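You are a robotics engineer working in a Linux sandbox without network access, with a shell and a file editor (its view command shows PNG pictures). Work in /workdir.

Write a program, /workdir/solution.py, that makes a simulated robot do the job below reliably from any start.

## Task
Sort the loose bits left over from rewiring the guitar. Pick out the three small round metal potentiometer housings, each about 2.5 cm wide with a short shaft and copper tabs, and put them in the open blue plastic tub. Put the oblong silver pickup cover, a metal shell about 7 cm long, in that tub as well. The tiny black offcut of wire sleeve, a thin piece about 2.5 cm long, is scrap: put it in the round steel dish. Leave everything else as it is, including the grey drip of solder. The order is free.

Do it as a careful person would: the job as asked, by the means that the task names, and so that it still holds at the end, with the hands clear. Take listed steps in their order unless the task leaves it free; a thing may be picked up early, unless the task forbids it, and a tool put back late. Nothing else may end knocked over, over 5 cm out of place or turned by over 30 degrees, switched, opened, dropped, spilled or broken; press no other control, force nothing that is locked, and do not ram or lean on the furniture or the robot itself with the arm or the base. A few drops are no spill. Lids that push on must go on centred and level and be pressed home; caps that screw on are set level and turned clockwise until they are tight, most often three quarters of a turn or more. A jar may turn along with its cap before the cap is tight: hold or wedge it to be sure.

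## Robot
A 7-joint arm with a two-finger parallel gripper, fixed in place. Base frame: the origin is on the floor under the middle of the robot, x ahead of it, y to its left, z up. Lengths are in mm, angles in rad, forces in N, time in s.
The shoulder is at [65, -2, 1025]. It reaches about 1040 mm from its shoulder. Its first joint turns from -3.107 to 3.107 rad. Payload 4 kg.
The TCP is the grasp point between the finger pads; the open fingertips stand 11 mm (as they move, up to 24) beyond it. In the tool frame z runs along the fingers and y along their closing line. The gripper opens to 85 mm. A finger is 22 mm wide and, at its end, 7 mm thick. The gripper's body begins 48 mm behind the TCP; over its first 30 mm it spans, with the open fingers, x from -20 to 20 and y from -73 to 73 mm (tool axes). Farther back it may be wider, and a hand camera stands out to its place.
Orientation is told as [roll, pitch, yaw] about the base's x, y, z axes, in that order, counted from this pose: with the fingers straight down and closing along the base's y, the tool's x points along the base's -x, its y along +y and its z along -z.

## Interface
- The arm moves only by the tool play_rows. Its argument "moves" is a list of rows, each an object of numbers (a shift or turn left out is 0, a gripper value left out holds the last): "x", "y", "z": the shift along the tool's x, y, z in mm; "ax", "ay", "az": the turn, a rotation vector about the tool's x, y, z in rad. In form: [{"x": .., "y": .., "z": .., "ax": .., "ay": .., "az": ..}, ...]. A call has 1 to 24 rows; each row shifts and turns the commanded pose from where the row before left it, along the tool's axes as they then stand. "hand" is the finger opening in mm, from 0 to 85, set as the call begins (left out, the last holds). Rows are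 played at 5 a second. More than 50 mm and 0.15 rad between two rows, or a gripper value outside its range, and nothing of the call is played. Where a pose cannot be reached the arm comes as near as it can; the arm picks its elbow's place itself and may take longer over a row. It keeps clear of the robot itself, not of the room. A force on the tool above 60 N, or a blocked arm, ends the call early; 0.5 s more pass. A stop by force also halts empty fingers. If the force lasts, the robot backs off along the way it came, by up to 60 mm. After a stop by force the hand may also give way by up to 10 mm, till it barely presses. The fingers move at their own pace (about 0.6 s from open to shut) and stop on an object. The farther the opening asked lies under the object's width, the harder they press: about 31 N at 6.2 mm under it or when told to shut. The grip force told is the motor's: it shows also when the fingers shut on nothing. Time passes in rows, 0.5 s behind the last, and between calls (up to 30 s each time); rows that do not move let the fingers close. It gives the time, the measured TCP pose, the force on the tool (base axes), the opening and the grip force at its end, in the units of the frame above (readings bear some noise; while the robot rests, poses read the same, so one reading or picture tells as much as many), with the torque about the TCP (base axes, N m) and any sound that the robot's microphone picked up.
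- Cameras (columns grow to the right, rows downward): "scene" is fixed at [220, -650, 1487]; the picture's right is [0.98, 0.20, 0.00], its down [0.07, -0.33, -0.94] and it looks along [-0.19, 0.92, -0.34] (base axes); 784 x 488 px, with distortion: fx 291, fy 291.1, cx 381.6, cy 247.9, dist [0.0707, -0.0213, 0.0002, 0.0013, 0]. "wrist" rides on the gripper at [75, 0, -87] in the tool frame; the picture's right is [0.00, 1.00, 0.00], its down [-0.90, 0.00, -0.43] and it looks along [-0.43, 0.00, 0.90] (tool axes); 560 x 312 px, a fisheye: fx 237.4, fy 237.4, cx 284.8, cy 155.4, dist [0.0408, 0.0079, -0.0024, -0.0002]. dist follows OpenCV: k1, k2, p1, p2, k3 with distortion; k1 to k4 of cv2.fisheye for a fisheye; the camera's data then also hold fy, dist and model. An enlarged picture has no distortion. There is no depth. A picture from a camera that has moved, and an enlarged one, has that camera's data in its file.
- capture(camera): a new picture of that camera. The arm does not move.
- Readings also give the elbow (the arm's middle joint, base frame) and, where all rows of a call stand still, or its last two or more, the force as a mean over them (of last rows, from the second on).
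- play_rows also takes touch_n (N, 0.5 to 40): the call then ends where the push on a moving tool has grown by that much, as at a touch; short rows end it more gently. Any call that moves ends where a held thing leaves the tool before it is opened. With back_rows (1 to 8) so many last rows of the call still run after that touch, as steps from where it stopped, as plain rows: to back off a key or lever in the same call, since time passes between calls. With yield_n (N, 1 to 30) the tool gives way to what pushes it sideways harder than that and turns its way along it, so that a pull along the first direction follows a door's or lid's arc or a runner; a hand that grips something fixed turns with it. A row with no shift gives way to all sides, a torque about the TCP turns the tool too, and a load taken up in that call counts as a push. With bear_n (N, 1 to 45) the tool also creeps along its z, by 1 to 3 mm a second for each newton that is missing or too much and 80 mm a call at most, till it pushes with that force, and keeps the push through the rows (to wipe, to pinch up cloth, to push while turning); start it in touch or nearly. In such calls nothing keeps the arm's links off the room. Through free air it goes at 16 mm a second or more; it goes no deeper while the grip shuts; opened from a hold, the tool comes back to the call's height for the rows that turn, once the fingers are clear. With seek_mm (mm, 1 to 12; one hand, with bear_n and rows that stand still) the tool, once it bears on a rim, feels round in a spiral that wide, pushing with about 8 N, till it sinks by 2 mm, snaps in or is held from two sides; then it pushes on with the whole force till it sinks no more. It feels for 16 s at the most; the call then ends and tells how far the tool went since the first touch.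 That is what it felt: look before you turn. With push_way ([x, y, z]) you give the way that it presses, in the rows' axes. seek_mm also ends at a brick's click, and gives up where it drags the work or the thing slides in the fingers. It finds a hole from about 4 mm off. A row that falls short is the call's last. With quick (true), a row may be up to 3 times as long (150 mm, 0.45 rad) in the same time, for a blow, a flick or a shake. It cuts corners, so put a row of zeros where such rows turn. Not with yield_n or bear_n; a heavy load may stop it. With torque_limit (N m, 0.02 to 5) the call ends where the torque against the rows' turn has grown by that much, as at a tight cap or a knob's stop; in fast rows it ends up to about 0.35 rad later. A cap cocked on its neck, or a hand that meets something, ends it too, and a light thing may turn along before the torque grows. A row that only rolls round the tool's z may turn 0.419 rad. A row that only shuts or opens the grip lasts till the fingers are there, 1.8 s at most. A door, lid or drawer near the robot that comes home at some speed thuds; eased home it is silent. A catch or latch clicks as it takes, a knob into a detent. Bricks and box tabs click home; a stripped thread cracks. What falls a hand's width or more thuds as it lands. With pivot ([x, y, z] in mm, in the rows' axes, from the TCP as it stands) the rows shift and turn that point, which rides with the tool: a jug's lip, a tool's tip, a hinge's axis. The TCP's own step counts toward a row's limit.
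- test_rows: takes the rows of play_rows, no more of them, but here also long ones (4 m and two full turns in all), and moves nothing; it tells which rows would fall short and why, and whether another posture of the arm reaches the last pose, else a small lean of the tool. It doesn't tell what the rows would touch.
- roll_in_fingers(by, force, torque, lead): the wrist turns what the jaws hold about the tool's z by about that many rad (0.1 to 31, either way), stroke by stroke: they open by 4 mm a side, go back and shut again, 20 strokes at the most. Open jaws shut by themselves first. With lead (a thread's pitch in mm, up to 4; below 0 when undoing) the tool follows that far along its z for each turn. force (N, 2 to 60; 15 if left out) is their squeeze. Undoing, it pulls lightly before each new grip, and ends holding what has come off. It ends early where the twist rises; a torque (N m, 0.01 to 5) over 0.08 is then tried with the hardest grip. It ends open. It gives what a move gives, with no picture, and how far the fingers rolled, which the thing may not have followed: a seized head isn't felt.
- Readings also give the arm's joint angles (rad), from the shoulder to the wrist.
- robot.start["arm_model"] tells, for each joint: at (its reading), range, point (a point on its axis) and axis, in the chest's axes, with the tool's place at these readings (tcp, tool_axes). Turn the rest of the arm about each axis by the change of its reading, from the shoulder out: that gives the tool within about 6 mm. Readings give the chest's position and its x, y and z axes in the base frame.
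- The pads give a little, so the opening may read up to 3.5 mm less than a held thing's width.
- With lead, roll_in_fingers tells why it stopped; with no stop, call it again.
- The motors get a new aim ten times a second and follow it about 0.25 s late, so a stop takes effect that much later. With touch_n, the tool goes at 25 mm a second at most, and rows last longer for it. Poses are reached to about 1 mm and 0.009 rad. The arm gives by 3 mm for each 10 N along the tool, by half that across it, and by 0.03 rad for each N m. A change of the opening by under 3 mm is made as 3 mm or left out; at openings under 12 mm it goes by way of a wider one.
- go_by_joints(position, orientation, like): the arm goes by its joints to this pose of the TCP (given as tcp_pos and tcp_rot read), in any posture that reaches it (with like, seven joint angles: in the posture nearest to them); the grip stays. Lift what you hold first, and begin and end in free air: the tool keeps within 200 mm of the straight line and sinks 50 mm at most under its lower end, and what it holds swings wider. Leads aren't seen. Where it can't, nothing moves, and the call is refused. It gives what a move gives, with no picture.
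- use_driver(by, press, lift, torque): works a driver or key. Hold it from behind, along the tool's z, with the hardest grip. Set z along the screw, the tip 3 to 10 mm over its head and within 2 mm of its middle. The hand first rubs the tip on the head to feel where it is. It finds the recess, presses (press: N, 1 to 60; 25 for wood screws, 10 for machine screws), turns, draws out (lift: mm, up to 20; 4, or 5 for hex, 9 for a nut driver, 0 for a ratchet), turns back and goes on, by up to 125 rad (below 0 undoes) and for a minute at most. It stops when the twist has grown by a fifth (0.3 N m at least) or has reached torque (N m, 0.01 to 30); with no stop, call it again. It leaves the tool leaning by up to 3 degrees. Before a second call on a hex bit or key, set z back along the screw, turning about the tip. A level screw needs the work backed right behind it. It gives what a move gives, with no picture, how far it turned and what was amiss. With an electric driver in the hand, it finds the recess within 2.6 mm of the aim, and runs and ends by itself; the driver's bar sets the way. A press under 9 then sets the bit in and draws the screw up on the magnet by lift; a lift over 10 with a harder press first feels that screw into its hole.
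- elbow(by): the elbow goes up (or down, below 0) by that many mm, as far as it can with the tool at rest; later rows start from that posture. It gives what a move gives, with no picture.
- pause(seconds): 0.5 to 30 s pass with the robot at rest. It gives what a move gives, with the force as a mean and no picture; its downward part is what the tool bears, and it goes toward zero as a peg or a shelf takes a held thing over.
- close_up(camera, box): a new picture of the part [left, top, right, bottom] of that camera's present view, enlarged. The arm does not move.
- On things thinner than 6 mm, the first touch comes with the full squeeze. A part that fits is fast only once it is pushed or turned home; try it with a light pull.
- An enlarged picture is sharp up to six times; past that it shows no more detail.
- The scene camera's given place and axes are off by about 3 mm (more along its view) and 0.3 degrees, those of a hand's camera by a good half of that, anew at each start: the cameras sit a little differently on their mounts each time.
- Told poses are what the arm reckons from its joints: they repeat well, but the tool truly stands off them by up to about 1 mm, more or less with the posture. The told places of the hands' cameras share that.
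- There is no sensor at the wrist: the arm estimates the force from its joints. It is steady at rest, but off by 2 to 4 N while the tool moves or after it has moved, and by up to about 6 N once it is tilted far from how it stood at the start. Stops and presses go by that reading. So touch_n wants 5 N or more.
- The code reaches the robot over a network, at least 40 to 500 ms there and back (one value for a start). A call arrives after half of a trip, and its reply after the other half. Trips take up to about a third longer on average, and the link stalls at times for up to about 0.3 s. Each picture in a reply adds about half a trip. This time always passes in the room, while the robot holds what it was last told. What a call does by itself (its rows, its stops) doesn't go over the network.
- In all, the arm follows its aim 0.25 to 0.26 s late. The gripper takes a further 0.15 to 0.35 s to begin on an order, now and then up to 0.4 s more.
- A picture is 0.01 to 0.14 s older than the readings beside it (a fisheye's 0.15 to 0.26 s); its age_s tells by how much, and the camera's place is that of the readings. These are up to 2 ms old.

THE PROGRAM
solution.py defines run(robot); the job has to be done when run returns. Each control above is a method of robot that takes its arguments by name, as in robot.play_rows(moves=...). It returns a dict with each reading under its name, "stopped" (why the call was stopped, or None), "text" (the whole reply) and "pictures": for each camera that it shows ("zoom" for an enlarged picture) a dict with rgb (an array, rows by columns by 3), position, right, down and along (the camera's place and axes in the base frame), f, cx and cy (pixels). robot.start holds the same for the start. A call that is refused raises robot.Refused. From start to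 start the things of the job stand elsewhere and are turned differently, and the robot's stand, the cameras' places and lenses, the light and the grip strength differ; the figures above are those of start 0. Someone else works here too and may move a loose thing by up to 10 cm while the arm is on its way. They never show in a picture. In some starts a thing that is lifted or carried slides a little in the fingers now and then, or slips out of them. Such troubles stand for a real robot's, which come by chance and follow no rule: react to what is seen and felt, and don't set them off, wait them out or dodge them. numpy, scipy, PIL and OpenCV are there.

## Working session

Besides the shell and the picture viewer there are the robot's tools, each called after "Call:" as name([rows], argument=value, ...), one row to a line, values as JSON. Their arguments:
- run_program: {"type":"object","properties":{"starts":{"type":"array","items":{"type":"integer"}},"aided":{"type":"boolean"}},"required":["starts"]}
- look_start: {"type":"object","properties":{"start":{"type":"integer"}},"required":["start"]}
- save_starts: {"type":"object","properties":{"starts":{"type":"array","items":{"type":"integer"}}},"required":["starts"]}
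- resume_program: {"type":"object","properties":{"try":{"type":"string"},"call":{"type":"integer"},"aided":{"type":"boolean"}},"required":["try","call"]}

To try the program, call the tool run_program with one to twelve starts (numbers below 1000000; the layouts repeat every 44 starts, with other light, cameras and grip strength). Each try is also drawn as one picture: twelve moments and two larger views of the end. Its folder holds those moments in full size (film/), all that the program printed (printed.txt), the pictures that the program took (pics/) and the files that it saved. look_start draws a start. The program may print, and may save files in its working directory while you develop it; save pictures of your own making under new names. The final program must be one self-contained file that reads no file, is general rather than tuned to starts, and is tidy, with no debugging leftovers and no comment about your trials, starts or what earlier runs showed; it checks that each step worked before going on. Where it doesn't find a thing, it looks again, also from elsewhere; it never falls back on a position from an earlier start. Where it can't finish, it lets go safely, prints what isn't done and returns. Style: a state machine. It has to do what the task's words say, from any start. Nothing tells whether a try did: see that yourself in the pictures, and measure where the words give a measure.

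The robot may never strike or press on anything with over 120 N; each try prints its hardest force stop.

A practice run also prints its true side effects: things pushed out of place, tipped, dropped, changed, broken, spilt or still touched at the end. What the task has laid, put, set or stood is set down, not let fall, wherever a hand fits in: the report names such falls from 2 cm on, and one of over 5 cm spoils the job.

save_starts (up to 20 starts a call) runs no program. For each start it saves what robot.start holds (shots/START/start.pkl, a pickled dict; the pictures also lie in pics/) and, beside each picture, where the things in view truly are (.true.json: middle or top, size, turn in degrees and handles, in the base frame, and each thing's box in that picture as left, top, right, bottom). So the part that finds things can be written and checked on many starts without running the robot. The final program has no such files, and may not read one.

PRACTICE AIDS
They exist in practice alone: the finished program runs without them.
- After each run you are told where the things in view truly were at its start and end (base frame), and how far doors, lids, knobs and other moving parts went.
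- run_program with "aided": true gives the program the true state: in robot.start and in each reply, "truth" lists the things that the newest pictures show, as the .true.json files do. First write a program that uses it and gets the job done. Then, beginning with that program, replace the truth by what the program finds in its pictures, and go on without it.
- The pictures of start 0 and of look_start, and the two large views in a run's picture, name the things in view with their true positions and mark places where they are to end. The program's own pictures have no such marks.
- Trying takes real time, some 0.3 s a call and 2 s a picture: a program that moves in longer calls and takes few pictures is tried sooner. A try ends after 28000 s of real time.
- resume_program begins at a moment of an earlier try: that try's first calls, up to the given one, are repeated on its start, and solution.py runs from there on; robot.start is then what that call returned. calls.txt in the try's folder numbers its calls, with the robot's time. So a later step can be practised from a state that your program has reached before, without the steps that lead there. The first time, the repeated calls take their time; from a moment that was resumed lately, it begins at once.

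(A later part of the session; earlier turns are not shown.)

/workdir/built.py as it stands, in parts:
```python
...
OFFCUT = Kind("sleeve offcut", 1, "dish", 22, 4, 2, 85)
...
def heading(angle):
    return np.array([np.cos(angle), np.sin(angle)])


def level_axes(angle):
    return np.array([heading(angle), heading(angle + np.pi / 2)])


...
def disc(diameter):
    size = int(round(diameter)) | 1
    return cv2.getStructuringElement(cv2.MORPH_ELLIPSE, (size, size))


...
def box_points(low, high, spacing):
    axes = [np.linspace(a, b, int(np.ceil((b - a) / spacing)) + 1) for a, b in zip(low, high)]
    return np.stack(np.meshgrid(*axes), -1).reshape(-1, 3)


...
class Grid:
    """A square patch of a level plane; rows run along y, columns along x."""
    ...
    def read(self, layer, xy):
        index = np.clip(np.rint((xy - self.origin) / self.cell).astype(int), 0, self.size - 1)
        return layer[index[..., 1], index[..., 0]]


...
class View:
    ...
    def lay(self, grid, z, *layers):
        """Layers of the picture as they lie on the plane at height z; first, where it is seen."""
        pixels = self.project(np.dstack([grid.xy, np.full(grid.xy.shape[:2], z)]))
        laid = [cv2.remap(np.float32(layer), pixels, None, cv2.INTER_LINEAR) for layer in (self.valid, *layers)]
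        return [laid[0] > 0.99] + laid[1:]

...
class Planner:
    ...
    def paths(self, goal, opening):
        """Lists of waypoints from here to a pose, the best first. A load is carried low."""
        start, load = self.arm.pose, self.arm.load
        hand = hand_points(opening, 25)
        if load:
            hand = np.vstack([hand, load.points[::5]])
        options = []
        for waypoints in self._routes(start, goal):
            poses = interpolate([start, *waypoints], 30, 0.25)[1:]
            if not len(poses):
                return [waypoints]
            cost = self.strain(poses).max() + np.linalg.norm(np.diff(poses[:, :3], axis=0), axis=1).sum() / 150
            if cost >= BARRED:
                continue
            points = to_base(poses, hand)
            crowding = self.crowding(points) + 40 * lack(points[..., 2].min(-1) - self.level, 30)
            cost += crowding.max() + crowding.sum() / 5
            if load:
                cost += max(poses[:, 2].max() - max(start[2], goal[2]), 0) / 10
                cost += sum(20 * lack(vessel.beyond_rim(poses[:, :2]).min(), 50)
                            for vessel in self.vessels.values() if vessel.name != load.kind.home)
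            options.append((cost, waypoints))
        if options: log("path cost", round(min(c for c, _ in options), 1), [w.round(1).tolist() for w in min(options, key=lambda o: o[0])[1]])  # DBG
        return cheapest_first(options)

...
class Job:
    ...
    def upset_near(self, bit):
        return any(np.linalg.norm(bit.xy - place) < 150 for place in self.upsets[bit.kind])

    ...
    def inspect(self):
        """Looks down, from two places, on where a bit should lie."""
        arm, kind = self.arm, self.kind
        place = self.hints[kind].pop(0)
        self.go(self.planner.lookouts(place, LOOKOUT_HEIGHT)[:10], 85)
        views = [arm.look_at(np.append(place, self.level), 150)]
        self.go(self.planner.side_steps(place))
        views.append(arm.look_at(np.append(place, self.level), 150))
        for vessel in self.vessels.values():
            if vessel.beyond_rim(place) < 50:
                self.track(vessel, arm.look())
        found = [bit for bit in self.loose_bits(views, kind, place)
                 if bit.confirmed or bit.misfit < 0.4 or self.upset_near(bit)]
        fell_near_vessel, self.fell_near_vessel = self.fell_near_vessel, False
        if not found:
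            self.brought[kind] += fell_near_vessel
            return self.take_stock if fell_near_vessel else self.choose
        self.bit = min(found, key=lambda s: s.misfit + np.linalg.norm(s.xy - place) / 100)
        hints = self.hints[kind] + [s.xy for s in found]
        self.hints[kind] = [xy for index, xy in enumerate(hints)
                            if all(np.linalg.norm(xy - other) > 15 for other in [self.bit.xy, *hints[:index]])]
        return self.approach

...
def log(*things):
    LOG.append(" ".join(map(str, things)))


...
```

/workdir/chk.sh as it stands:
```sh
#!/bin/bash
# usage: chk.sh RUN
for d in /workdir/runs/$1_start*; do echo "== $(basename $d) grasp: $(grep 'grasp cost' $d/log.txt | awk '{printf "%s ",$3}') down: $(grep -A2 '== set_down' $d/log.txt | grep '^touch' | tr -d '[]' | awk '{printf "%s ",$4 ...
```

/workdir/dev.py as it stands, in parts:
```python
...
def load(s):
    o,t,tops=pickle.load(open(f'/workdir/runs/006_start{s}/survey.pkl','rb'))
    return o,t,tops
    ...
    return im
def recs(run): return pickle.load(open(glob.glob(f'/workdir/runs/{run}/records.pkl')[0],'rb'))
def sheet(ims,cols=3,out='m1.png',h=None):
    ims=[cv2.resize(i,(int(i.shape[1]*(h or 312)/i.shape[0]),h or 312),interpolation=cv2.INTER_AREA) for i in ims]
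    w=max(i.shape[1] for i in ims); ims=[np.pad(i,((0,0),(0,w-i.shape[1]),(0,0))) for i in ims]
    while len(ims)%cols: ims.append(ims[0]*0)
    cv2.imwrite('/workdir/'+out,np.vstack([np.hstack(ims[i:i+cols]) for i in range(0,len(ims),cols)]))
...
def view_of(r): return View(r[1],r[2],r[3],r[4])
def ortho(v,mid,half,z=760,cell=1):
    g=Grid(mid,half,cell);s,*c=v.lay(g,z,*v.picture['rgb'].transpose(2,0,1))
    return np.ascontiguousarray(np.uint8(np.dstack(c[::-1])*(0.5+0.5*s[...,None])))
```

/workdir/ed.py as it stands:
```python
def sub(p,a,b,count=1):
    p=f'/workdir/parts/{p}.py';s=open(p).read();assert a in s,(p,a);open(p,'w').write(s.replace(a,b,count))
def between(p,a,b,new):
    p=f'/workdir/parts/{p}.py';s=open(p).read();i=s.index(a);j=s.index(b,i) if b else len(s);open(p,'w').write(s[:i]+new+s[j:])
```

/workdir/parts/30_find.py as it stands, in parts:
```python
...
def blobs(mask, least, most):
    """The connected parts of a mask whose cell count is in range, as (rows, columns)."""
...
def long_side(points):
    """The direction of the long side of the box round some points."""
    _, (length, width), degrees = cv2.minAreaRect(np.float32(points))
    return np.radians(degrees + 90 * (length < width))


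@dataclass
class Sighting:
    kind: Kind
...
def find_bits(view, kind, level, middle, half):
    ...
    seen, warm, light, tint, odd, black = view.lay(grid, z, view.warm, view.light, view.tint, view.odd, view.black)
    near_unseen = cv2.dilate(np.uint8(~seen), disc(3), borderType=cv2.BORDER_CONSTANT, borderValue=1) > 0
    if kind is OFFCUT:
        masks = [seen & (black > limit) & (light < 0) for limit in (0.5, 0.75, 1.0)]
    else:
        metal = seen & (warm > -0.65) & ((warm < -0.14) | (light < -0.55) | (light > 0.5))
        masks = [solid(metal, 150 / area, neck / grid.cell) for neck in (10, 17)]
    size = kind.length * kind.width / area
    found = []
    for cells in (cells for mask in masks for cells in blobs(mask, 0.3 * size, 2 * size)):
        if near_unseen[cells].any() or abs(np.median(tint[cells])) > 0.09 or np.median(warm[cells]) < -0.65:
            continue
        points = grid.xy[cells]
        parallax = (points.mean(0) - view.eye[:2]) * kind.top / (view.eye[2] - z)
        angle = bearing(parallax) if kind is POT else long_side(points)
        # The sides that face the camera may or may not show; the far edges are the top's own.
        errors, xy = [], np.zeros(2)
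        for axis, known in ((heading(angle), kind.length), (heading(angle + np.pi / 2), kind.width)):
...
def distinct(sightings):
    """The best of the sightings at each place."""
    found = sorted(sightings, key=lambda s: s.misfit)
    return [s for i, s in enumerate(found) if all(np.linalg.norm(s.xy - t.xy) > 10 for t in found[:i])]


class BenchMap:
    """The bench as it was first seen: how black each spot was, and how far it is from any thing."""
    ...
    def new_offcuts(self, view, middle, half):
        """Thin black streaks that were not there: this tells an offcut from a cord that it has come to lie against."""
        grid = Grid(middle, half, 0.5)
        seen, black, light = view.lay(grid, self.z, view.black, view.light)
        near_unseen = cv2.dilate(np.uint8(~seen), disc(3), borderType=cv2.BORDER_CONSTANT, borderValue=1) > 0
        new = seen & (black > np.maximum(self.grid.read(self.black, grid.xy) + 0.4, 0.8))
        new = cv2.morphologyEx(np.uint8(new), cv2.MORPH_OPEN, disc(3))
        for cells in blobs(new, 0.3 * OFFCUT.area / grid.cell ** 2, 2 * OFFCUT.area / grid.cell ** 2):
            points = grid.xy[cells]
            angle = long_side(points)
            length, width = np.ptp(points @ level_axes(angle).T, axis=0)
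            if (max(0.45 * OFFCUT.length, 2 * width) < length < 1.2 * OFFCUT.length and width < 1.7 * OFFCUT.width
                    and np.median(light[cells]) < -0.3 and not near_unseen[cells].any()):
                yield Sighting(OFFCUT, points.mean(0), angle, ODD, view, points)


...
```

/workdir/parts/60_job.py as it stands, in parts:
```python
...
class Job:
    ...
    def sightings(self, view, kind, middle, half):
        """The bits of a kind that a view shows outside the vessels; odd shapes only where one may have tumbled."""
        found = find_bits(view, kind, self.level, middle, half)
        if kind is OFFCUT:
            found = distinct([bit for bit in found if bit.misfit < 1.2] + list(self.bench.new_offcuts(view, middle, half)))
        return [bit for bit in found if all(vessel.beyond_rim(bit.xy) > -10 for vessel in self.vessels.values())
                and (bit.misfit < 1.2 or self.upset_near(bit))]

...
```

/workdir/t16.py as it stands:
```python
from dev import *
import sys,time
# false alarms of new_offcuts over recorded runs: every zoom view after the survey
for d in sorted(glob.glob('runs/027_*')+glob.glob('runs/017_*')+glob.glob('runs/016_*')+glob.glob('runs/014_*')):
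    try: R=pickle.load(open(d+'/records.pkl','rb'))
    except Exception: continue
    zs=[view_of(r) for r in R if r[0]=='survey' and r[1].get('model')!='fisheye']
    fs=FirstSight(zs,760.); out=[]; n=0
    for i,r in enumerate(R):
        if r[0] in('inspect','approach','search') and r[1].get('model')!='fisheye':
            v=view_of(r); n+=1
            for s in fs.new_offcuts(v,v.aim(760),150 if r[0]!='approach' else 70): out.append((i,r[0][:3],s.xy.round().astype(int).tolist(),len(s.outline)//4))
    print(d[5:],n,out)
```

```bash
cd /workdir && python3 - <<'E'
from ed import *
sub('30_find','''@dataclass
class Sighting:''','''ODD = 1.2       # a sighting that fits this badly is trusted only where a bit may have tumbled


@dataclass
class Sighting:''')
sub('60_job','''            found = distinct([bit for bit in found if bit.misfit < 1.2] + list(self.bench.new_offcuts(view, middle, half)))
''','''            found = distinct([bit for bit in found if bit.misfit < ODD] + self.bench.new_offcuts(view, middle, half))
''')
sub('60_job','(bit.misfit < 1.2 or self','(bit.misfit < ODD or self')
sub('30_find','''        for cells in blobs(new, 0.3''','''        found = []
        for cells in blobs(new, 0.3''')
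sub('30_find','''                yield Sighting(OFFCUT, points.mean(0), angle, ODD, view, points)
''','''                found.append(Sighting(OFFCUT, points.mean(0), angle, ODD, view, points))
        return found
''')
E
cat > t18.py <<'E'
from dev import *
ims=[]
for run,xy,idx in (('030_start10',(574,127),None),('030_start20',(548,222),[21,22,23,24]),('030_start36',(565,118),[24,25,26])):
    R=recs(run)
    zs=[view_of(r) for r in R if r[0]=='survey' and r[1].get('model')!='fisheye']
    b=BenchMap(zs,760. if run!='030_start10' else 759.7)
    idx=idx or [i for i,r in enumerate(R) if r[0]=='approach' and np.linalg.norm(r[2][:2]-xy)<40][:5]
    for i in idx:
        v=view_of(R[i]); g=Grid(xy,45,0.5)
        seen,black,light=v.lay(g,b.z,v.black,v.light)
        new=seen&(black>np.maximum(b.grid.read(b.black,g.xy)+0.4,0.8))
        o=ortho(v,xy,45,b.z,0.5); o2=o.copy(); o2[new]=(0,0,255)
        print(run,i,[(s.xy.round(),len(s.outline)) for s in b.new_offcuts(v,xy,45)])
        ims+=[o,o2]
sheet(ims,6,'m1.png',260)
E
python3 t18.py
```

```text
030_start10 23 [(array([577., 126.]), 169)]
030_start10 32 []
030_start10 47 [(array([575., 128.]), 125)]
030_start10 50 []
030_start10 62 []
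030_start20 21 []
030_start20 22 []
030_start20 23 []
030_start20 24 []
030_start36 24 []
030_start36 25 []
030_start36 26 []
```

View /workdir/m1.png

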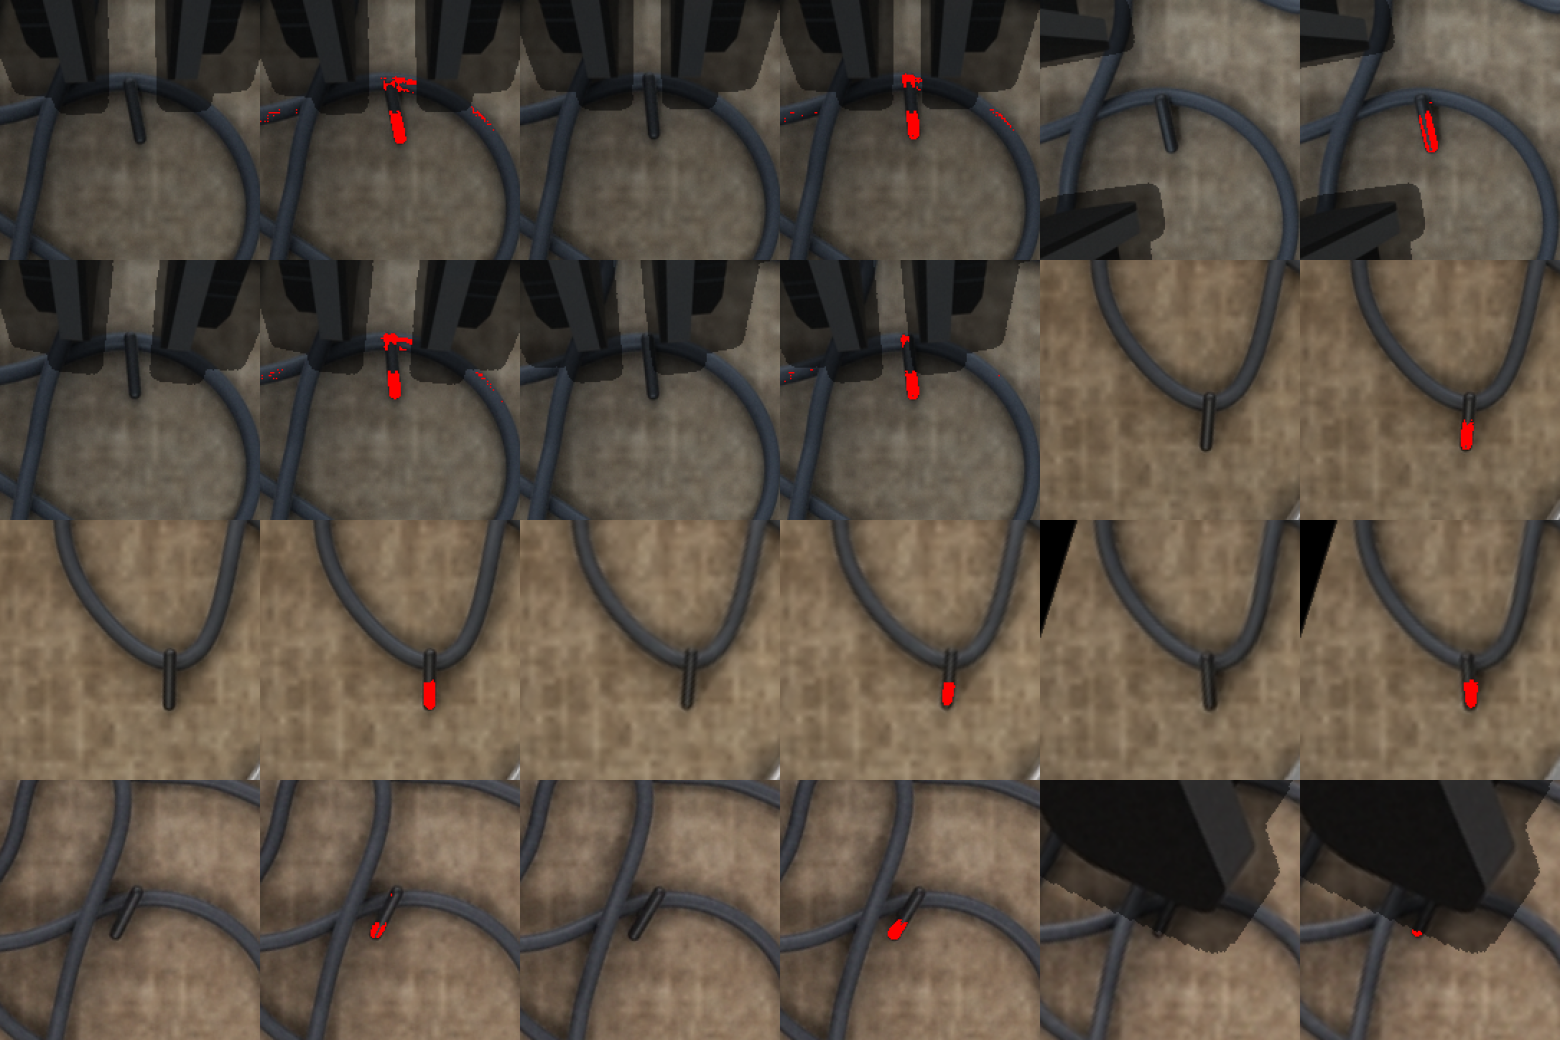

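```bash
cd /workdir && python3 - <<'E'
from ed import *
between('30_find','''    def new_offcuts''','''def height_error''','''    def new_offcuts(self, view, middle, half):
        """Black streaks of which a part is new: that tells an offcut from a cord that it has come to lie against."""
        grid = Grid(middle, half, 0.5)
        seen, black, light = view.lay(grid, self.z, view.black, view.light)
        near_unseen = cv2.dilate(np.uint8(~seen), disc(3), borderType=cv2.BORDER_CONSTANT, borderValue=1) > 0
        new = seen & (black > np.maximum(self.grid.read(self.black, grid.xy) + 0.4, 0.8))
        new = cv2.morphologyEx(np.uint8(new), cv2.MORPH_CLOSE, disc(3))
        new = cv2.morphologyEx(new, cv2.MORPH_OPEN, disc(5))
        corner, size = np.array([OFFCUT.length, OFFCUT.width, 0]) / 2, OFFCUT.area / grid.cell ** 2
        found = []
        for cells in blobs(new, 0.25 * size, 2 * size):
            points = grid.xy[cells]
            angle = long_side(points)
            length, width = np.ptp(points @ level_axes(angle).T, axis=0)
            if (not 1.6 * width < length < 1.2 * OFFCUT.length or width > 1.7 * OFFCUT.width
                    or np.median(light[cells]) > -0.3 or near_unseen[cells].any()):
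                continue
            whole = points.mean(0) + box_points(-corner, corner, 1)[:, :2] @ level_axes(angle)
            rest = (OFFCUT.length - length) / 2 * heading(angle)
            whole = max(whole + rest, whole - rest, key=lambda body: grid.read(black, body).mean())
            if np.mean(grid.read(black, whole) > 0.5) > 0.8:
                found.append(Sighting(OFFCUT, whole.mean(0), angle, ODD, view, whole))
        return found


''')
E
python3 t18.py; sed -i 's/FirstSight/BenchMap/; s/len(s.outline)\/\/4/0/' t16.py; time python3 t16.py
```

```text
030_start10 23 [(array([576., 121.]), 115)]
030_start10 32 [(array([575., 119.]), 115)]
030_start10 47 [(array([573., 124.]), 115)]
030_start10 50 [(array([576., 119.]), 115)]
030_start10 62 [(array([575., 119.]), 115)]
030_start20 21 [(array([561., 232.]), 115)]
030_start20 22 [(array([562., 231.]), 115)]
030_start20 23 [(array([561., 230.]), 115)]
030_start20 24 [(array([562., 231.]), 115)]
030_start36 24 []
030_start36 25 []
030_start36 26 []
014_start10 18 [(43, 'ins', [583, 371], 0), (43, 'ins', [596, 391], 0)]
014_start11 15 [(47, 'ins', [755, 492], 0), (48, 'ins', [811, 424], 0)]
014_start14 15 []
014_start20 18 [(36, 'ins', [818, 396], 0)]
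014_start21 15 [(32, 'ins', [856, 414], 0)]
014_start22 18 []
014_start25 25 [(35, 'ins', [361, 234], 0), (53, 'sea', [744, 372], 0), (53, 'sea', [819, 530], 0), (54, 'sea', [352, 562], 0), (54, 'sea', [351, 625], 0), (55, 'sea', [348, 598], 0)]
014_start26 15 [(40, 'ins', [783, 391], 0), (41, 'ins', [784, 403], 0)]
014_start27 15 []
014_start7 15 [(32, 'ins', [758, 441], 0)]
016_start30 18 [(22, 'ins', [823, 481], 0), (38, 'ins', [780, 448], 0)]
016_start31 18 [(45, 'ins', [784, 398], 0), (48, 'ins', [764, 452], 0), (57, 'ins', [779, 405], 0)]
016_start33 21 [(35, 'ins', [807, 450], 0), (35, 'ins', [758, 499], 0), (56, 'ins', [853, 291], 0), (57, 'ins', [854, 290], 0), (58, 'app', [853, 289], 0), (59, 'ins', [791, 326], 0), (60, 'ins', [791, 326], 0), (61, 'app', [792, 327], 0)]
016_start70 15 [(26, 'ins', [353, 252], 0), (35, 'ins', [903, 381], 0), (36, 'ins', [924, 358], 0)]
017_start190757 24 []
017_start239211 15 [(18, 'ins', [789, 447], 0), (25, 'ins', [799, 455], 0)]
017_start240118 18 [(49, 'ins', [799, 189], 0), (50, 'ins', [799, 189], 0), (51, 'app', [800, 188], 0)]
017_start2659 18 []
017_start302072 18 [(32, 'ins', [588, 194], 0), (32, 'ins', [519, 210], 0), (49, 'ins', [839, 381], 0), (49, 'ins', [726, 395], 0), (50, 'ins', [726, 407], 0)]
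017_start310730 15 []
017_start417188 18 [(18, 'ins', [836, 391], 0)]
017_start641436 15 []
017_start7757 18 []
027_start1001 21 [(32, 'ins', [758, 495], 0), (33, 'ins', [817, 425], 0), (53, 'ins', [716, 239], 0), (54, 'ins', [716, 239], 0), (55, 'app', [716, 240], 0)]
027_start168532 15 []
027_start261982 18 []
027_start286845 15 []
027_start295336 15 []
027_start552611 15 []
027_start704897 15 []
027_start777545 15 []
027_start830401 15 []
real	0m37.378s
user	0m37.700s
sys	0m2.287s
```

```bash
cd /workdir && grep -A3 SLIP runs/0{1,2}*/log.txt | grep 'seen' | cut -c1-190
```

```text
(no output)
```

```bash
cd /workdir && grep -A12 SLIP runs/0{1,2}*/log.txt | grep -E 'seen|SLIP' | cut -c1-190
```

```text
runs/010_start47/log.txt:SLIP [665.4 291.3 842.   -1.8   0.1   0.5]
runs/011_start12/log.txt:SLIP [447.  294.4 840.   -1.9   0.2   0.6]
runs/011_start12/log.txt:SLIP [375.6 301.4 844.2   0.8  -0.1  -0.1]
runs/011_start15/log.txt:SLIP [622.9 246.5 835.5  -4.3   0.   -0.1]
runs/012_start2/log.txt:SLIP [461.  427.7 852.5  -3.    0.2   0. ]
runs/012_start2/log.txt-seen pickup [([510.9, 394.4], [0.1, 0.1], -1)]
runs/012_start2/log.txt:SLIP [657.5 240.9 830.2  -3.2   0.1  -0. ]
runs/012_start2/log.txt-seen potent [([688.0, 129.7], [0.1, 0.1], 1), ([658.5, 241.9], [0.2, 0.2], 1)]
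runs/013_start10/log.txt:SLIP [524.8 320.8 833.4  -2.1   0.1   0.1]
runs/013_start10/log.txt-seen potent [([553.6, 284.0], [0.0, 0.2], -6), ([662.3, 306.3], [0.2], 0)]
runs/013_start10/log.txt:SLIP [882.7 199.6 820.2  -2.2   0.5   0.6]
runs/013_start10/log.txt-seen sleeve [([893.6, 216.4], [0.3, 0.3], -5), ([989.1, 101.2], [2.0], 0)]
runs/013_start9/log.txt:SLIP [428.6 333.7 842.4  -2.2   0.3   0.4]
runs/013_start9/log.txt-seen sleeve [([444.5, 330.8], [0.4, 0.4], -5)]
runs/014_start22/log.txt:SLIP [733.9 213.5 829.2  -3.8   0.1  -0.1]
runs/014_start22/log.txt-seen pickup [([735.3, 210.9], [0.1, 0.2], -1)]
runs/016_start30/log.txt:SLIP [687.7 360.3 818.2  -3.5   0.8  -0.3]
runs/016_start30/log.txt-seen pickup [([704.1, 356.6], [0.0, 0.2], -3)]
runs/016_start33/log.txt:SLIP [844.7 273.4 820.7  -2.1   0.4   0.6]
runs/016_start33/log.txt-seen sleeve [([853.1, 289.8], [0.2, 0.3], -5)]
runs/017_start190757/log.txt:SLIP [659.7 205.  828.   -1.7   0.1   0.5]
runs/017_start190757/log.txt-seen potent [([657.7, 209.8], [0.1, 0.1], -2)]
runs/017_start190757/log.txt:SLIP [456.5 319.6 837.7  -3.2   0.1  -0. ]
runs/017_start190757/log.txt-seen potent [([482.1, 279.8], [0.1, 0.1], 3)]
runs/017_start190757/log.txt:SLIP [701.4  99.6 830.8  -2.    0.    0.1]
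runs/017_start190757/log.txt-seen sleeve [([700.6, 102.3], [0.4, 0.4], 0)]
runs/017_start240118/log.txt:SLIP [801.1 183.3 824.3  -1.9   0.2   0.6]
runs/017_start240118/log.txt-seen sleeve [([799.0, 188.1], [0.3, 0.3], -3)]
runs/017_start302072/log.txt:SLIP [497.9 297.9 830.7  -2.3   0.1   0.1]
runs/017_start302072/log.txt-seen potent [([496.1, 257.3], [0.1, 0.1], -3), ([494.5, 300.7], [0.1, 0.2], -1)]
runs/017_start7757/log.txt:SLIP [719.4 203.3 830.6  -3.6   0.1  -0.1]
runs/017_start7757/log.txt-seen sleeve [([723.1, 201.2], [0.3, 0.3], -3)]
runs/027_start1001/log.txt:SLIP [843.3 267.2 816.6  -2.1   0.4   0.8]
runs/027_start1001/log.txt-seen sleeve [([857.6, 296.1], [0.2, 0.3], 1)]
runs/027_start1001/log.txt:SLIP [715.9 234.2 834.1  -1.5  -0.    0.7]
runs/027_start1001/log.txt-seen sleeve [([716.2, 239.5], [0.3, 0.3], -2)]
```

```bash
cd /workdir && python3 - <<'E'
from ed import *
sub('60_job','''if bit.confirmed or bit.misfit < 0.4 or self.upset_near(bit)]''','''if bit.confirmed or bit.misfit < (ODD if self.upset_near(bit) else 0.4)]''')
sub('50_plan','''        if options: log("path cost",''','''        if options: log("path cost", bool(load), start[:2].round(1).tolist(),''')
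E
python3 -c "import dev" && cp built.py solution.py
```

```text
(no output)
```

Call:
run_program(starts=[36,20,3,190757,1001,39])

```text
start 36: the program ran to its end; ended at 438 s after 276 calls; force stops 0; side effects: none; picture: runs/031_start36/film.png
truly, at the start (base frame, mm): spare pot middle [632.0, 278.0, 770.0], turned -76.0 degrees; parts tub middle [330.0, 570.0, 782.0], turned -90.0 degrees; spare pot middle [455.0, 320.0, 770.0], turned 67.0 degrees; spare pot middle [565.0, 272.0, 770.0], turned 100.0 degrees; pickup cover middle [741.0, 232.0, 767.0], turned -78.0 degrees; steel parts dish middle [350.0, 300.0, 781.0], turned 180.0 degrees; angled jack plug middle [443.0, 426.0, 766.0], turned 85.0 degrees; fourth string tuning peg middle [286.0, 721.0, 810.0], turned to 0.0 degrees (shut 0.0, open 360.0); fifth string tuning peg middle [326.0, 721.0, 808.0], turned to 0.0 degrees (shut 0.0, open 360.0); sixth string tuning peg middle [366.0, 722.0, 807.0], turned to 0.0 degrees (shut 0.0, open 360.0); small pick bag middle [503.0, 528.0, 769.0], turned 175.0 degrees; extension socket middle [368.0, 115.0, 783.0], turned -10.0 degrees; guitar lead middle [547.0, 533.0, 764.0]
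truly, at the end (base frame, mm): spare pot middle [349.0, 604.0, 774.0], turned -93.0 degrees; parts tub middle [330.0, 570.0, 782.0], turned -90.0 degrees; spare pot middle [332.0, 575.0, 774.0], turned -17.0 degrees; spare pot middle [307.0, 601.0, 774.0], turned 99.0 degrees; pickup cover middle [330.0, 540.0, 771.0], turned -1.0 degrees; sleeve offcut middle [353.0, 303.0, 776.0], turned -135.0 degrees; steel parts dish middle [350.0, 300.0, 781.0], turned -180.0 degrees; dry tip sponge middle [464.0, 62.0, 811.0], turned 169.0 degrees; soldering iron middle [447.0, -28.0, 835.0], turned -11.0 degrees; extension socket middle [368.0, 115.0, 783.0], turned -10.0 degrees; soldering iron plug middle [360.0, 71.0, 783.0], turned -10.0 degrees; soldering stand middle [449.0, -14.0, 804.0], turned 169.0 degrees; soldering iron cord middle [497.0, -2.0, 767.0]; marker pen cap middle [284.0, -31.0, 767.0], turned -172.0 degrees; marker pen middle [290.0, -77.0, 766.0], turned -172.0 degrees; drill chuck middle [768.0, 367.0, 958.0], turned to 0.0 degrees (shut 0.0, open 360.0)
truly, parts that move: fourth string tuning peg turns from 0 (shut) to 360 (open) degrees: 0 at the start, 0 to 0 on the way, 0 at the end; fifth string tuning peg turns from 0 (shut) to 360 (open) degrees: 0 at the start, 0 to 0 on the way, 0 at the end; sixth string tuning peg turns from 0 (shut) to 360 (open) degrees: 0 at the start, 0 to 0 on the way, 0 at the end; drill chuck turns from 0 (shut) to 360 (open) degrees: 0 at the start, 0 to 0 on the way, 0 at the end; drill clutch ring turns from 0 (shut) to 180 (open) degrees: 0 at the start, 0 to 0 on the way, 0 at the end; drill trigger slides from 0 (shut) to 7 (open) mm: -0 at the start, -0 to -0 on the way, -0 at the end; drill battery release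 latch turns from 0 (shut) to 12 (open) degrees: -0 at the start, -0 to -0 on the way, -0 at the end; drill direction switch slides from -4 (shut) to 4 (open) mm: -4 at the start, -4 to -4 on the way, -4 at the end
Done: the pots and the cover are in the tub, the offcut is in the dish.

start 20: the program ran to its end; ended at 437 s after 270 calls; force stops 0; side effects: none; picture: runs/031_start20/film.png
truly, at the start (base frame, mm): spare pot middle [804.0, 278.0, 770.0], turned -49.0 degrees; parts tub middle [380.0, 570.0, 782.0], turned -90.0 degrees; spare pot middle [690.0, 304.0, 770.0], turned 111.0 degrees; spare pot middle [708.0, 165.0, 770.0], turned -12.0 degrees; pickup cover middle [617.0, 282.0, 767.0], turned 33.0 degrees; steel parts dish middle [400.0, 300.0, 781.0], turned 180.0 degrees; angled jack plug middle [493.0, 426.0, 766.0], turned 85.0 degrees; extension socket middle [418.0, 115.0, 783.0], turned -10.0 degrees; small pick bag middle [553.0, 528.0, 769.0], turned 175.0 degrees; soldering iron plug middle [410.0, 70.0, 783.0], turned -10.0 degrees; fourth string tuning peg middle [337.0, 721.0, 810.0], turned to 0.0 degrees (shut 0.0, open 360.0); fifth string tuning peg middle [377.0, 721.0, 808.0], turned to 0.0 degrees (shut 0.0, open 360.0); sixth string tuning peg middle [417.0, 721.0, 807.0], turned to 0.0 degrees (shut 0.0, open 360.0); guitar lead middle [597.0, 533.0, 764.0]; dry tip sponge middle [514.0, 61.0, 811.0], turned 169.0 degrees
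truly, at the end (base frame, mm): spare pot middle [365.0, 601.0, 774.0], turned 52.0 degrees; parts tub middle [380.0, 570.0, 782.0], turned -90.0 degrees; spare pot middle [384.0, 572.0, 774.0], turned 178.0 degrees; spare pot middle [403.0, 609.0, 774.0], turned -59.0 degrees; pickup cover middle [382.0, 544.0, 771.0], turned 1.0 degrees; sleeve offcut middle [378.0, 319.0, 776.0], turned 135.0 degrees; steel parts dish middle [400.0, 300.0, 781.0], turned 180.0 degrees; dry tip sponge middle [514.0, 61.0, 811.0], turned 169.0 degrees; soldering iron middle [497.0, -28.0, 835.0], turned -11.0 degrees; extension socket middle [418.0, 115.0, 783.0], turned -10.0 degrees; soldering iron plug middle [410.0, 70.0, 783.0], turned -10.0 degrees; soldering stand middle [499.0, -14.0, 804.0], turned 169.0 degrees; soldering iron cord middle [547.0, -2.0, 767.0]; marker pen cap middle [334.0, -31.0, 767.0], turned -172.0 degrees; marker pen middle [340.0, -77.0, 766.0], turned -172.0 degrees; angled jack plug middle [493.0, 426.0, 766.0], turned 85.0 degrees
truly, parts that move: fourth string tuning peg turns from 0 (shut) to 360 (open) degrees: 0 at the start, 0 to 0 on the way, 0 at the end; fifth string tuning peg turns from 0 (shut) to 360 (open) degrees: 0 at the start, 0 to 0 on the way, 0 at the end; sixth string tuning peg turns from 0 (shut) to 360 (open) degrees: 0 at the start, 0 to 0 on the way, 0 at the end; drill chuck turns from 0 (shut) to 360 (open) degrees: 0 at the start, 0 to 0 on the way, 0 at the end; soldering iron switch slides from 0 (shut) to 8 (open) mm: 0 at the start, 0 to 0 on the way, 0 at the end; drill clutch ring turns from 0 (shut) to 180 (open) degrees: 0 at the start, 0 to 0 on the way, 0 at the end; drill trigger slides from 0 (shut) to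 7 (open) mm: -0 at the start, -0 to -0 on the way, -0 at the end; drill battery release latch turns from 0 (shut) to 12 (open) degrees: -0 at the start, -0 to -0 on the way, -0 at the end
Done: the pots and the cover are in the tub, the offcut is in the dish.

start 3: the program ran to its end; ended at 390 s after 216 calls; force stops 0; side effects: none; picture: runs/031_start3/film.png
truly, at the start (base frame, mm): spare pot middle [530.0, 360.0, 770.0], turned 180.0 degrees; parts tub middle [330.0, 620.0, 782.0], turned -90.0 degrees; spare pot middle [545.0, 295.0, 770.0], turned 39.0 degrees; spare pot middle [699.0, 250.0, 770.0], turned -24.0 degrees; pickup cover middle [779.0, 255.0, 767.0], turned -101.0 degrees; steel parts dish middle [350.0, 350.0, 781.0], turned 180.0 degrees; angled jack plug middle [443.0, 476.0, 766.0], turned 85.0 degrees; extension socket middle [367.0, 165.0, 783.0], turned -8.0 degrees; soldering iron plug middle [360.0, 120.0, 783.0], turned -8.0 degrees; fourth string tuning peg middle [287.0, 771.0, 810.0], turned to 0.0 degrees (shut 0.0, open 360.0); extension lead middle [190.0, 352.0, 1494.0]; small pick bag middle [503.0, 578.0, 769.0], turned 175.0 degrees
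truly, at the end (base frame, mm): spare pot middle [330.0, 621.0, 774.0], turned 179.0 degrees; parts tub middle [330.0, 619.0, 782.0], turned -90.0 degrees; spare pot middle [354.0, 652.0, 774.0], turned -39.0 degrees; spare pot middle [305.0, 654.0, 774.0], turned 88.0 degrees; pickup cover middle [327.0, 591.0, 771.0], turned 0.0 degrees; sleeve offcut middle [351.0, 365.0, 776.0], turned 90.0 degrees; steel parts dish middle [350.0, 350.0, 781.0], turned 180.0 degrees; soldering iron middle [447.0, 22.0, 835.0], turned -11.0 degrees; dry tip sponge middle [464.0, 111.0, 811.0], turned 169.0 degrees; soldering stand middle [449.0, 36.0, 804.0], turned 169.0 degrees; soldering iron plug middle [360.0, 120.0, 783.0], turned -9.0 degrees; extension socket middle [367.0, 165.0, 783.0], turned -9.0 degrees; soldering iron cord middle [497.0, 48.0, 767.0]; marker pen cap middle [284.0, 19.0, 767.0], turned -172.0 degrees; marker pen middle [290.0, -27.0, 766.0], turned -172.0 degrees; wiring jig middle [640.0, -160.0, 777.0], turned 180.0 degrees
truly, parts that move: fourth string tuning peg turns from 0 (shut) to 360 (open) degrees: 0 at the start, 0 to 0 on the way, 0 at the end; drill chuck turns from 0 (shut) to 360 (open) degrees: 0 at the start, 0 to 0 on the way, 0 at the end; soldering iron switch slides from 0 (shut) to 8 (open) mm: 0 at the start, 0 to 0 on the way, 0 at the end; amplifier power switch turns from -22 (shut) to 22 (open) degrees: -22 at the start, -22 to -22 on the way, -22 at the end; drill clutch ring turns from 0 (shut) to 180 (open) degrees: 0 at the start, 0 to 0 on the way, 0 at the end; drill trigger slides from 0 (shut) to 7 (open) mm: -0 at the start, -0 to -0 on the way, -0 at the end; drill battery release latch turns from 0 (shut)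 to 12 (open) degrees: -0 at the start, -0 to -0 on the way, -0 at the end; drill direction switch slides from -4 (shut) to 4 (open) mm: -4 at the start, -4 to -4 on the way, -4 at the end
Done: the pots and the cover are in the tub, the offcut is in the dish.

start 190757: the program ran to its end; ended at 388 s after 246 calls; force stops 0; side effects: none; picture: runs/031_start190757/film.png
truly, at the start (base frame, mm): spare pot middle [690.0, 179.0, 770.0], turned -75.0 degrees; parts tub middle [330.0, 520.0, 782.0], turned -90.0 degrees; spare pot middle [662.0, 226.0, 770.0], turned 9.0 degrees; spare pot middle [509.0, 244.0, 770.0], turned -89.0 degrees; pickup cover middle [600.0, 250.0, 767.0], turned -100.0 degrees; steel parts dish middle [350.0, 250.0, 781.0], turned 180.0 degrees; soldering iron switch middle [442.0, -103.0, 846.0], slid to 0.0 (shut 0.0, open 8.0); soldering iron middle [446.0, -78.0, 835.0], turned -11.0 degrees; dry tip sponge middle [464.0, 11.0, 811.0], turned 169.0 degrees; soldering stand middle [449.0, -64.0, 804.0], turned 169.0 degrees; soldering iron cord middle [497.0, -52.0, 767.0]; soldering iron plug middle [360.0, 20.0, 783.0], turned -10.0 degrees; extension socket middle [368.0, 65.0, 783.0], turned -10.0 degrees; marker pen middle [290.0, -127.0, 766.0], turned -172.0 degrees; marker pen cap middle [284.0, -81.0, 767.0], turned -172.0 degrees; wiring jig middle [640.0, -260.0, 777.0], turned 180.0 degrees
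truly, at the end (base frame, mm): spare pot middle [349.0, 489.0, 774.0], turned -73.0 degrees; parts tub middle [330.0, 520.0, 782.0], turned -90.0 degrees; spare pot middle [312.0, 489.0, 774.0], turned -73.0 degrees; spare pot middle [331.0, 520.0, 774.0], turned 2.0 degrees; pickup cover middle [328.0, 551.0, 771.0], turned 180.0 degrees; sleeve offcut middle [354.0, 258.0, 776.0], turned 60.0 degrees; steel parts dish middle [350.0, 250.0, 781.0], turned 180.0 degrees; dry tip sponge middle [464.0, 11.0, 811.0], turned 169.0 degrees; extension socket middle [368.0, 65.0, 783.0], turned -10.0 degrees; soldering iron plug middle [360.0, 20.0, 783.0], turned -10.0 degrees; soldering iron middle [446.0, -78.0, 835.0], turned -11.0 degrees; soldering stand middle [449.0, -64.0, 804.0], turned 169.0 degrees; soldering iron cord middle [497.0, -52.0, 767.0]; marker pen cap middle [284.0, -81.0, 767.0], turned -172.0 degrees; angled jack plug middle [443.0, 376.0, 766.0], turned 85.0 degrees; drill chuck middle [768.0, 317.0, 958.0], turned to 0.0 degrees (shut 0.0, open 360.0)
truly, parts that move: soldering iron switch slides from 0 (shut) to 8 (open) mm: 0 at the start, 0 to 0 on the way, 0 at the end; drill chuck turns from 0 (shut) to 360 (open) degrees: 0 at the start, 0 to 0 on the way, 0 at the end; drill clutch ring turns from 0 (shut) to 180 (open) degrees: 0 at the start, 0 to 0 on the way, 0 at the end; drill trigger slides from 0 (shut) to 7 (open) mm: -0 at the start, -0 to -0 on the way, -0 at the end; drill battery release latch turns from 0 (shut) to 12 (open) degrees: -0 at the start, -0 to -0 on the way, -0 at the end; tuner power key slides from 0 (shut) to 2 (open) mm: -0 at the start, -0 to -0 on the way, -0 at the end; sixth string tuning peg turns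 from 0 (shut) to 360 (open) degrees: 0 at the start, 0 to 0 on the way, 0 at the end; fifth string tuning peg turns from 0 (shut) to 360 (open) degrees: 0 at the start, 0 to 0 on the way, 0 at the end
Done: the pots and the cover are in the tub, the offcut is in the dish.

start 1001: the program ran to its end; ended at 459 s after 287 calls; force stops 0; side effects: none; picture: runs/031_start1001/film.png
truly, at the start (base frame, mm): spare pot middle [706.0, 366.0, 770.0], turned 44.0 degrees; parts tub middle [330.0, 620.0, 782.0], turned -90.0 degrees; spare pot middle [457.0, 298.0, 770.0], turned 15.0 degrees; spare pot middle [769.0, 313.0, 770.0], turned 21.0 degrees; pickup cover middle [686.0, 216.0, 767.0], turned 70.0 degrees; sleeve offcut middle [862.0, 301.0, 762.0], turned -96.0 degrees; steel parts dish middle [350.0, 350.0, 781.0], turned 180.0 degrees; extension lead middle [179.0, 367.0, 1495.0]; extension socket middle [368.0, 165.0, 783.0], turned -10.0 degrees; soldering iron plug middle [360.0, 120.0, 783.0], turned -10.0 degrees
truly, at the end (base frame, mm): spare pot middle [352.0, 656.0, 774.0], turned 95.0 degrees; parts tub middle [330.0, 620.0, 782.0], turned -90.0 degrees; spare pot middle [339.0, 627.0, 774.0], turned -4.0 degrees; spare pot middle [316.0, 650.0, 774.0], turned 88.0 degrees; pickup cover middle [331.0, 593.0, 771.0], turned 0.0 degrees; sleeve offcut middle [335.0, 368.0, 776.0], turned -46.0 degrees; steel parts dish middle [350.0, 350.0, 781.0], turned 180.0 degrees; soldering iron middle [447.0, 22.0, 835.0], turned -11.0 degrees; dry tip sponge middle [464.0, 111.0, 811.0], turned 169.0 degrees; soldering stand middle [449.0, 36.0, 804.0], turned 169.0 degrees; soldering iron plug middle [360.0,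 120.0, 783.0], turned -10.0 degrees; extension socket middle [368.0, 165.0, 783.0], turned -10.0 degrees; soldering iron cord middle [497.0, 48.0, 767.0]; marker pen cap middle [284.0, 19.0, 767.0], turned -172.0 degrees; marker pen middle [290.0, -27.0, 766.0], turned -172.0 degrees; wiring jig middle [640.0, -160.0, 777.0], turned 180.0 degrees
truly, parts that move: soldering iron switch slides from 0 (shut) to 8 (open) mm: 0 at the start, 0 to 0 on the way, 0 at the end; drill chuck turns from 0 (shut) to 360 (open) degrees: 0 at the start, 0 to 0 on the way, 0 at the end; drill clutch ring turns from 0 (shut) to 180 (open) degrees: 0 at the start, 0 to 0 on the way, 0 at the end; drill trigger slides from 0 (shut) to 7 (open) mm: -0 at the start, -0 to -0 on the way, -0 at the end; drill battery release latch turns from 0 (shut) to 12 (open) degrees: -0 at the start, -0 to -0 on the way, -0 at the end; drill direction switch slides from -4 (shut) to 4 (open) mm: -4 at the start, -4 to -4 on the way, -4 at the end; tuner power key slides from 0 (shut) to 2 (open) mm: -0 at the start, -0 to -0 on the way, -0 at the end; fifth string tuning peg turns from 0 (shut) to 360 (open) degrees: 0 at the start, 0 to 0 on the way, 0 at the end
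Done: the pots and the cover are in the tub, the offcut is in the dish.

start 39: the program ran to its end; ended at 406 s after 245 calls; force stops 0; side effects: none; picture: runs/031_start39/film.png
truly, at the start (base frame, mm): spare pot middle [634.0, 323.0, 770.0], turned -162.0 degrees; parts tub middle [330.0, 570.0, 782.0], turned -90.0 degrees; spare pot middle [687.0, 294.0, 770.0], turned -61.0 degrees; spare pot middle [648.0, 234.0, 770.0], turned 179.0 degrees; pickup cover middle [750.0, 275.0, 767.0], turned -68.0 degrees; steel parts dish middle [350.0, 300.0, 781.0], turned 180.0 degrees; dry tip sponge middle [464.0, 62.0, 811.0], turned 169.0 degrees; soldering iron middle [447.0, -28.0, 835.0], turned -11.0 degrees; extension socket middle [368.0, 115.0, 783.0], turned -10.0 degrees; soldering iron plug middle [360.0, 71.0, 783.0], turned -10.0 degrees; soldering stand middle [449.0, -14.0, 804.0], turned 169.0 degrees; soldering iron cord middle [497.0, -2.0, 767.0]; marker pen cap middle [284.0, -31.0, 767.0], turned -172.0 degrees; marker pen middle [290.0, -77.0, 766.0], turned -172.0 degrees; drill chuck middle [768.0, 367.0, 958.0], turned to 0.0 degrees (shut 0.0, open 360.0); drill clutch ring middle [768.0, 399.0, 958.0], turned to 0.0 degrees (shut 0.0, open 180.0)
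truly, at the end (base frame, mm): spare pot middle [321.0, 555.0, 774.0], turned -160.0 degrees; parts tub middle [330.0, 570.0, 782.0], turned -90.0 degrees; spare pot middle [302.0, 537.0, 774.0], turned -94.0 degrees; spare pot middle [350.0, 540.0, 774.0], turned 91.0 degrees; pickup cover middle [330.0, 602.0, 771.0], turned -30.0 degrees; sleeve offcut middle [351.0, 309.0, 776.0], turned 180.0 degrees; steel parts dish middle [350.0, 300.0, 781.0], turned 180.0 degrees; dry tip sponge middle [464.0, 62.0, 811.0], turned 169.0 degrees; soldering iron middle [447.0, -28.0, 835.0], turned -11.0 degrees; extension socket middle [368.0, 115.0, 783.0], turned -10.0 degrees; soldering iron plug middle [360.0, 71.0, 783.0], turned -10.0 degrees; soldering stand middle [449.0, -14.0, 804.0], turned 169.0 degrees; soldering iron cord middle [497.0, -2.0, 767.0]; marker pen cap middle [284.0, -31.0, 767.0], turned -172.0 degrees; marker pen middle [290.0, -77.0, 766.0], turned -172.0 degrees; drill chuck middle [768.0, 367.0, 958.0], turned to 0.0 degrees (shut 0.0, open 360.0)
truly, parts that move: drill chuck turns from 0 (shut) to 360 (open) degrees: 0 at the start, 0 to 0 on the way, 0 at the end; drill clutch ring turns from 0 (shut) to 180 (open) degrees: 0 at the start, 0 to 0 on the way, 0 at the end; drill trigger slides from 0 (shut) to 7 (open) mm: -0 at the start, -0 to -0 on the way, -0 at the end; drill battery release latch turns from 0 (shut) to 12 (open) degrees: -0 at the start, -0 to -0 on the way, -0 at the end; drill direction switch slides from -4 (shut) to 4 (open) mm: -4 at the start, -4 to -4 on the way, -4 at the end; sixth string tuning peg turns from 0 (shut) to 360 (open) degrees: 0 at the start, 0 to 0 on the way, 0 at the end; fifth string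 tuning peg turns from 0 (shut) to 360 (open) degrees: 0 at the start, 0 to 0 on the way, 0 at the end; fourth string tuning peg turns from 0 (shut) to 360 (open) degrees: 0 at the start, 0 to 0 on the way, 0 at the end
Done: the pots and the cover are in the tub, the offcut is in the dish.
```

```bash
cd /workdir && ./chk.sh 031 140; cat > t19.py <<'E'
from dev import *
import sys,re,ast
ims=[]
for d in sorted(glob.glob(f'runs/{sys.argv[1]}_start*'))[:6]:
    R=pickle.load(open(d+'/records.pkl','rb'))
    zs=[view_of(r) for r in R if r[0]=='survey' and r[1].get('model')!='fisheye']
    g=Grid((620,330),380,1); rgb=np.zeros((*g.xy.shape[:2],3),np.uint8)
    for v in zs:
        seen,=v.lay(g,762); o=ortho(v,(620,330),380,762); rgb[seen]=o[seen]
    for l in open(d+'/log.txt'):
        m=re.match(r'path cost True (\[.*?\]) (\S+) (\[.*)',l)
        if m:
            pts=[ast.literal_eval(m[1])]+[w[:2] for w in ast.literal_eval(m[3])]
            cv2.polylines(rgb,[np.int32(np.array(pts)-g.origin)],False,(0,255,0),2)
    rgb=np.ascontiguousarray(rgb[::-1]); cv2.putText(rgb,d[5:],(10,740),0,1,(0,255,255),2); ims.append(rgb)
sheet(ims,3,'m1.png',500)
E
python3 t19.py 031
```

```text
== 031_start1001 grasp: 0.3 6.7 9.5 0.3 0.5 0.8 11.4  down: 4.05 -0.97 -0.77 -0.02 -0.5 
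STOP stopped in row 7: the held thing left the tool; the commande [488.4  399.7  853.3   -1.57   0.25  -0.01] [ 1.11  0.6   0.43 -0.    0.  
SLIP [488.4 399.7 853.3  -1.6   0.3  -0. ]
STOP stopped in row 8: the held thing left the tool; the commande [444.6  427.9  847.1   -1.32  -0.01   0.25] [ 0.47 -0.27 -0.23 -0.   -0.  
SLIP [444.6 427.9 847.1  -1.3  -0.    0.3]
contents [([-21.0, -4.0], 2355), ([29.0, 10.0], 493), ([36.0, -25.0], 488)] [1, 3, 1]
== 031_start190757 grasp: 0.5 1.1 2.3 0.3 0.3  down: 1.06 0.28 0.08 -0.03 0.98 
contents [([-33.0, 21.0], 517), ([-32.0, -16.0], 505), ([-3.0, -1.0], 511), ([31.0, 2.0], 1819)] [1, 3, 1]
== 031_start20 grasp: 0.3 1.3 8.2 5.6 1.7 39.3  down: -0.27 -0.67 -0.96 -0.92 -1.51 
FAILED LOOK
contents [([-11.0, 0.0], 2901), ([38.0, -21.0], 482)] [1, 3, 1]
== 031_start3 grasp: 2.5 0.5 2.3 0.3 2.5  down: -0.26 -0.53 -1.05 -0.37 -0.02 
contents [([-14.0, -2.0], 3025), ([34.0, 22.0], 516)] [1, 3, 1]
== 031_start36 grasp: 3.6 0.3 0.8 4.7 2.0 0.6 0.3 0.3  down: -0.63 -1.17 -0.18 -0.34 0.35 
FAILED PICK
STOP stopped in row 6: the held thing left the tool; the commande [643.8  314.8  825.8   -2.52   0.6    0.19] [ 0.21  0.49  0.42  0.01  0.  
SLIP [643.8 314.8 825.8  -2.5   0.6   0.2]
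STOP stopped in row 4: the held thing left the tool; the commande [424.5  287.1  839.2   -2.36   0.1    0.09] [ 73.   -13.4    0.85   0.    
SLIP [424.5 287.1 839.2  -2.4   0.1   0.1]
contents [([-24.0, -1.0], 2364), ([31.0, 19.0], 495), ([34.0, -16.0], 498)] [1, 3, 1]
== 031_start39 grasp: 17.4 4.5 1.1 3.4 8.7  down: -1.32 -2.88 -1.64 -2.84 1.93 
contents [([-23.0, 20.0], 1027), ([-31.0, -23.0], 525), ([31.0, 1.0], 1818)] [1, 3, 1]
```

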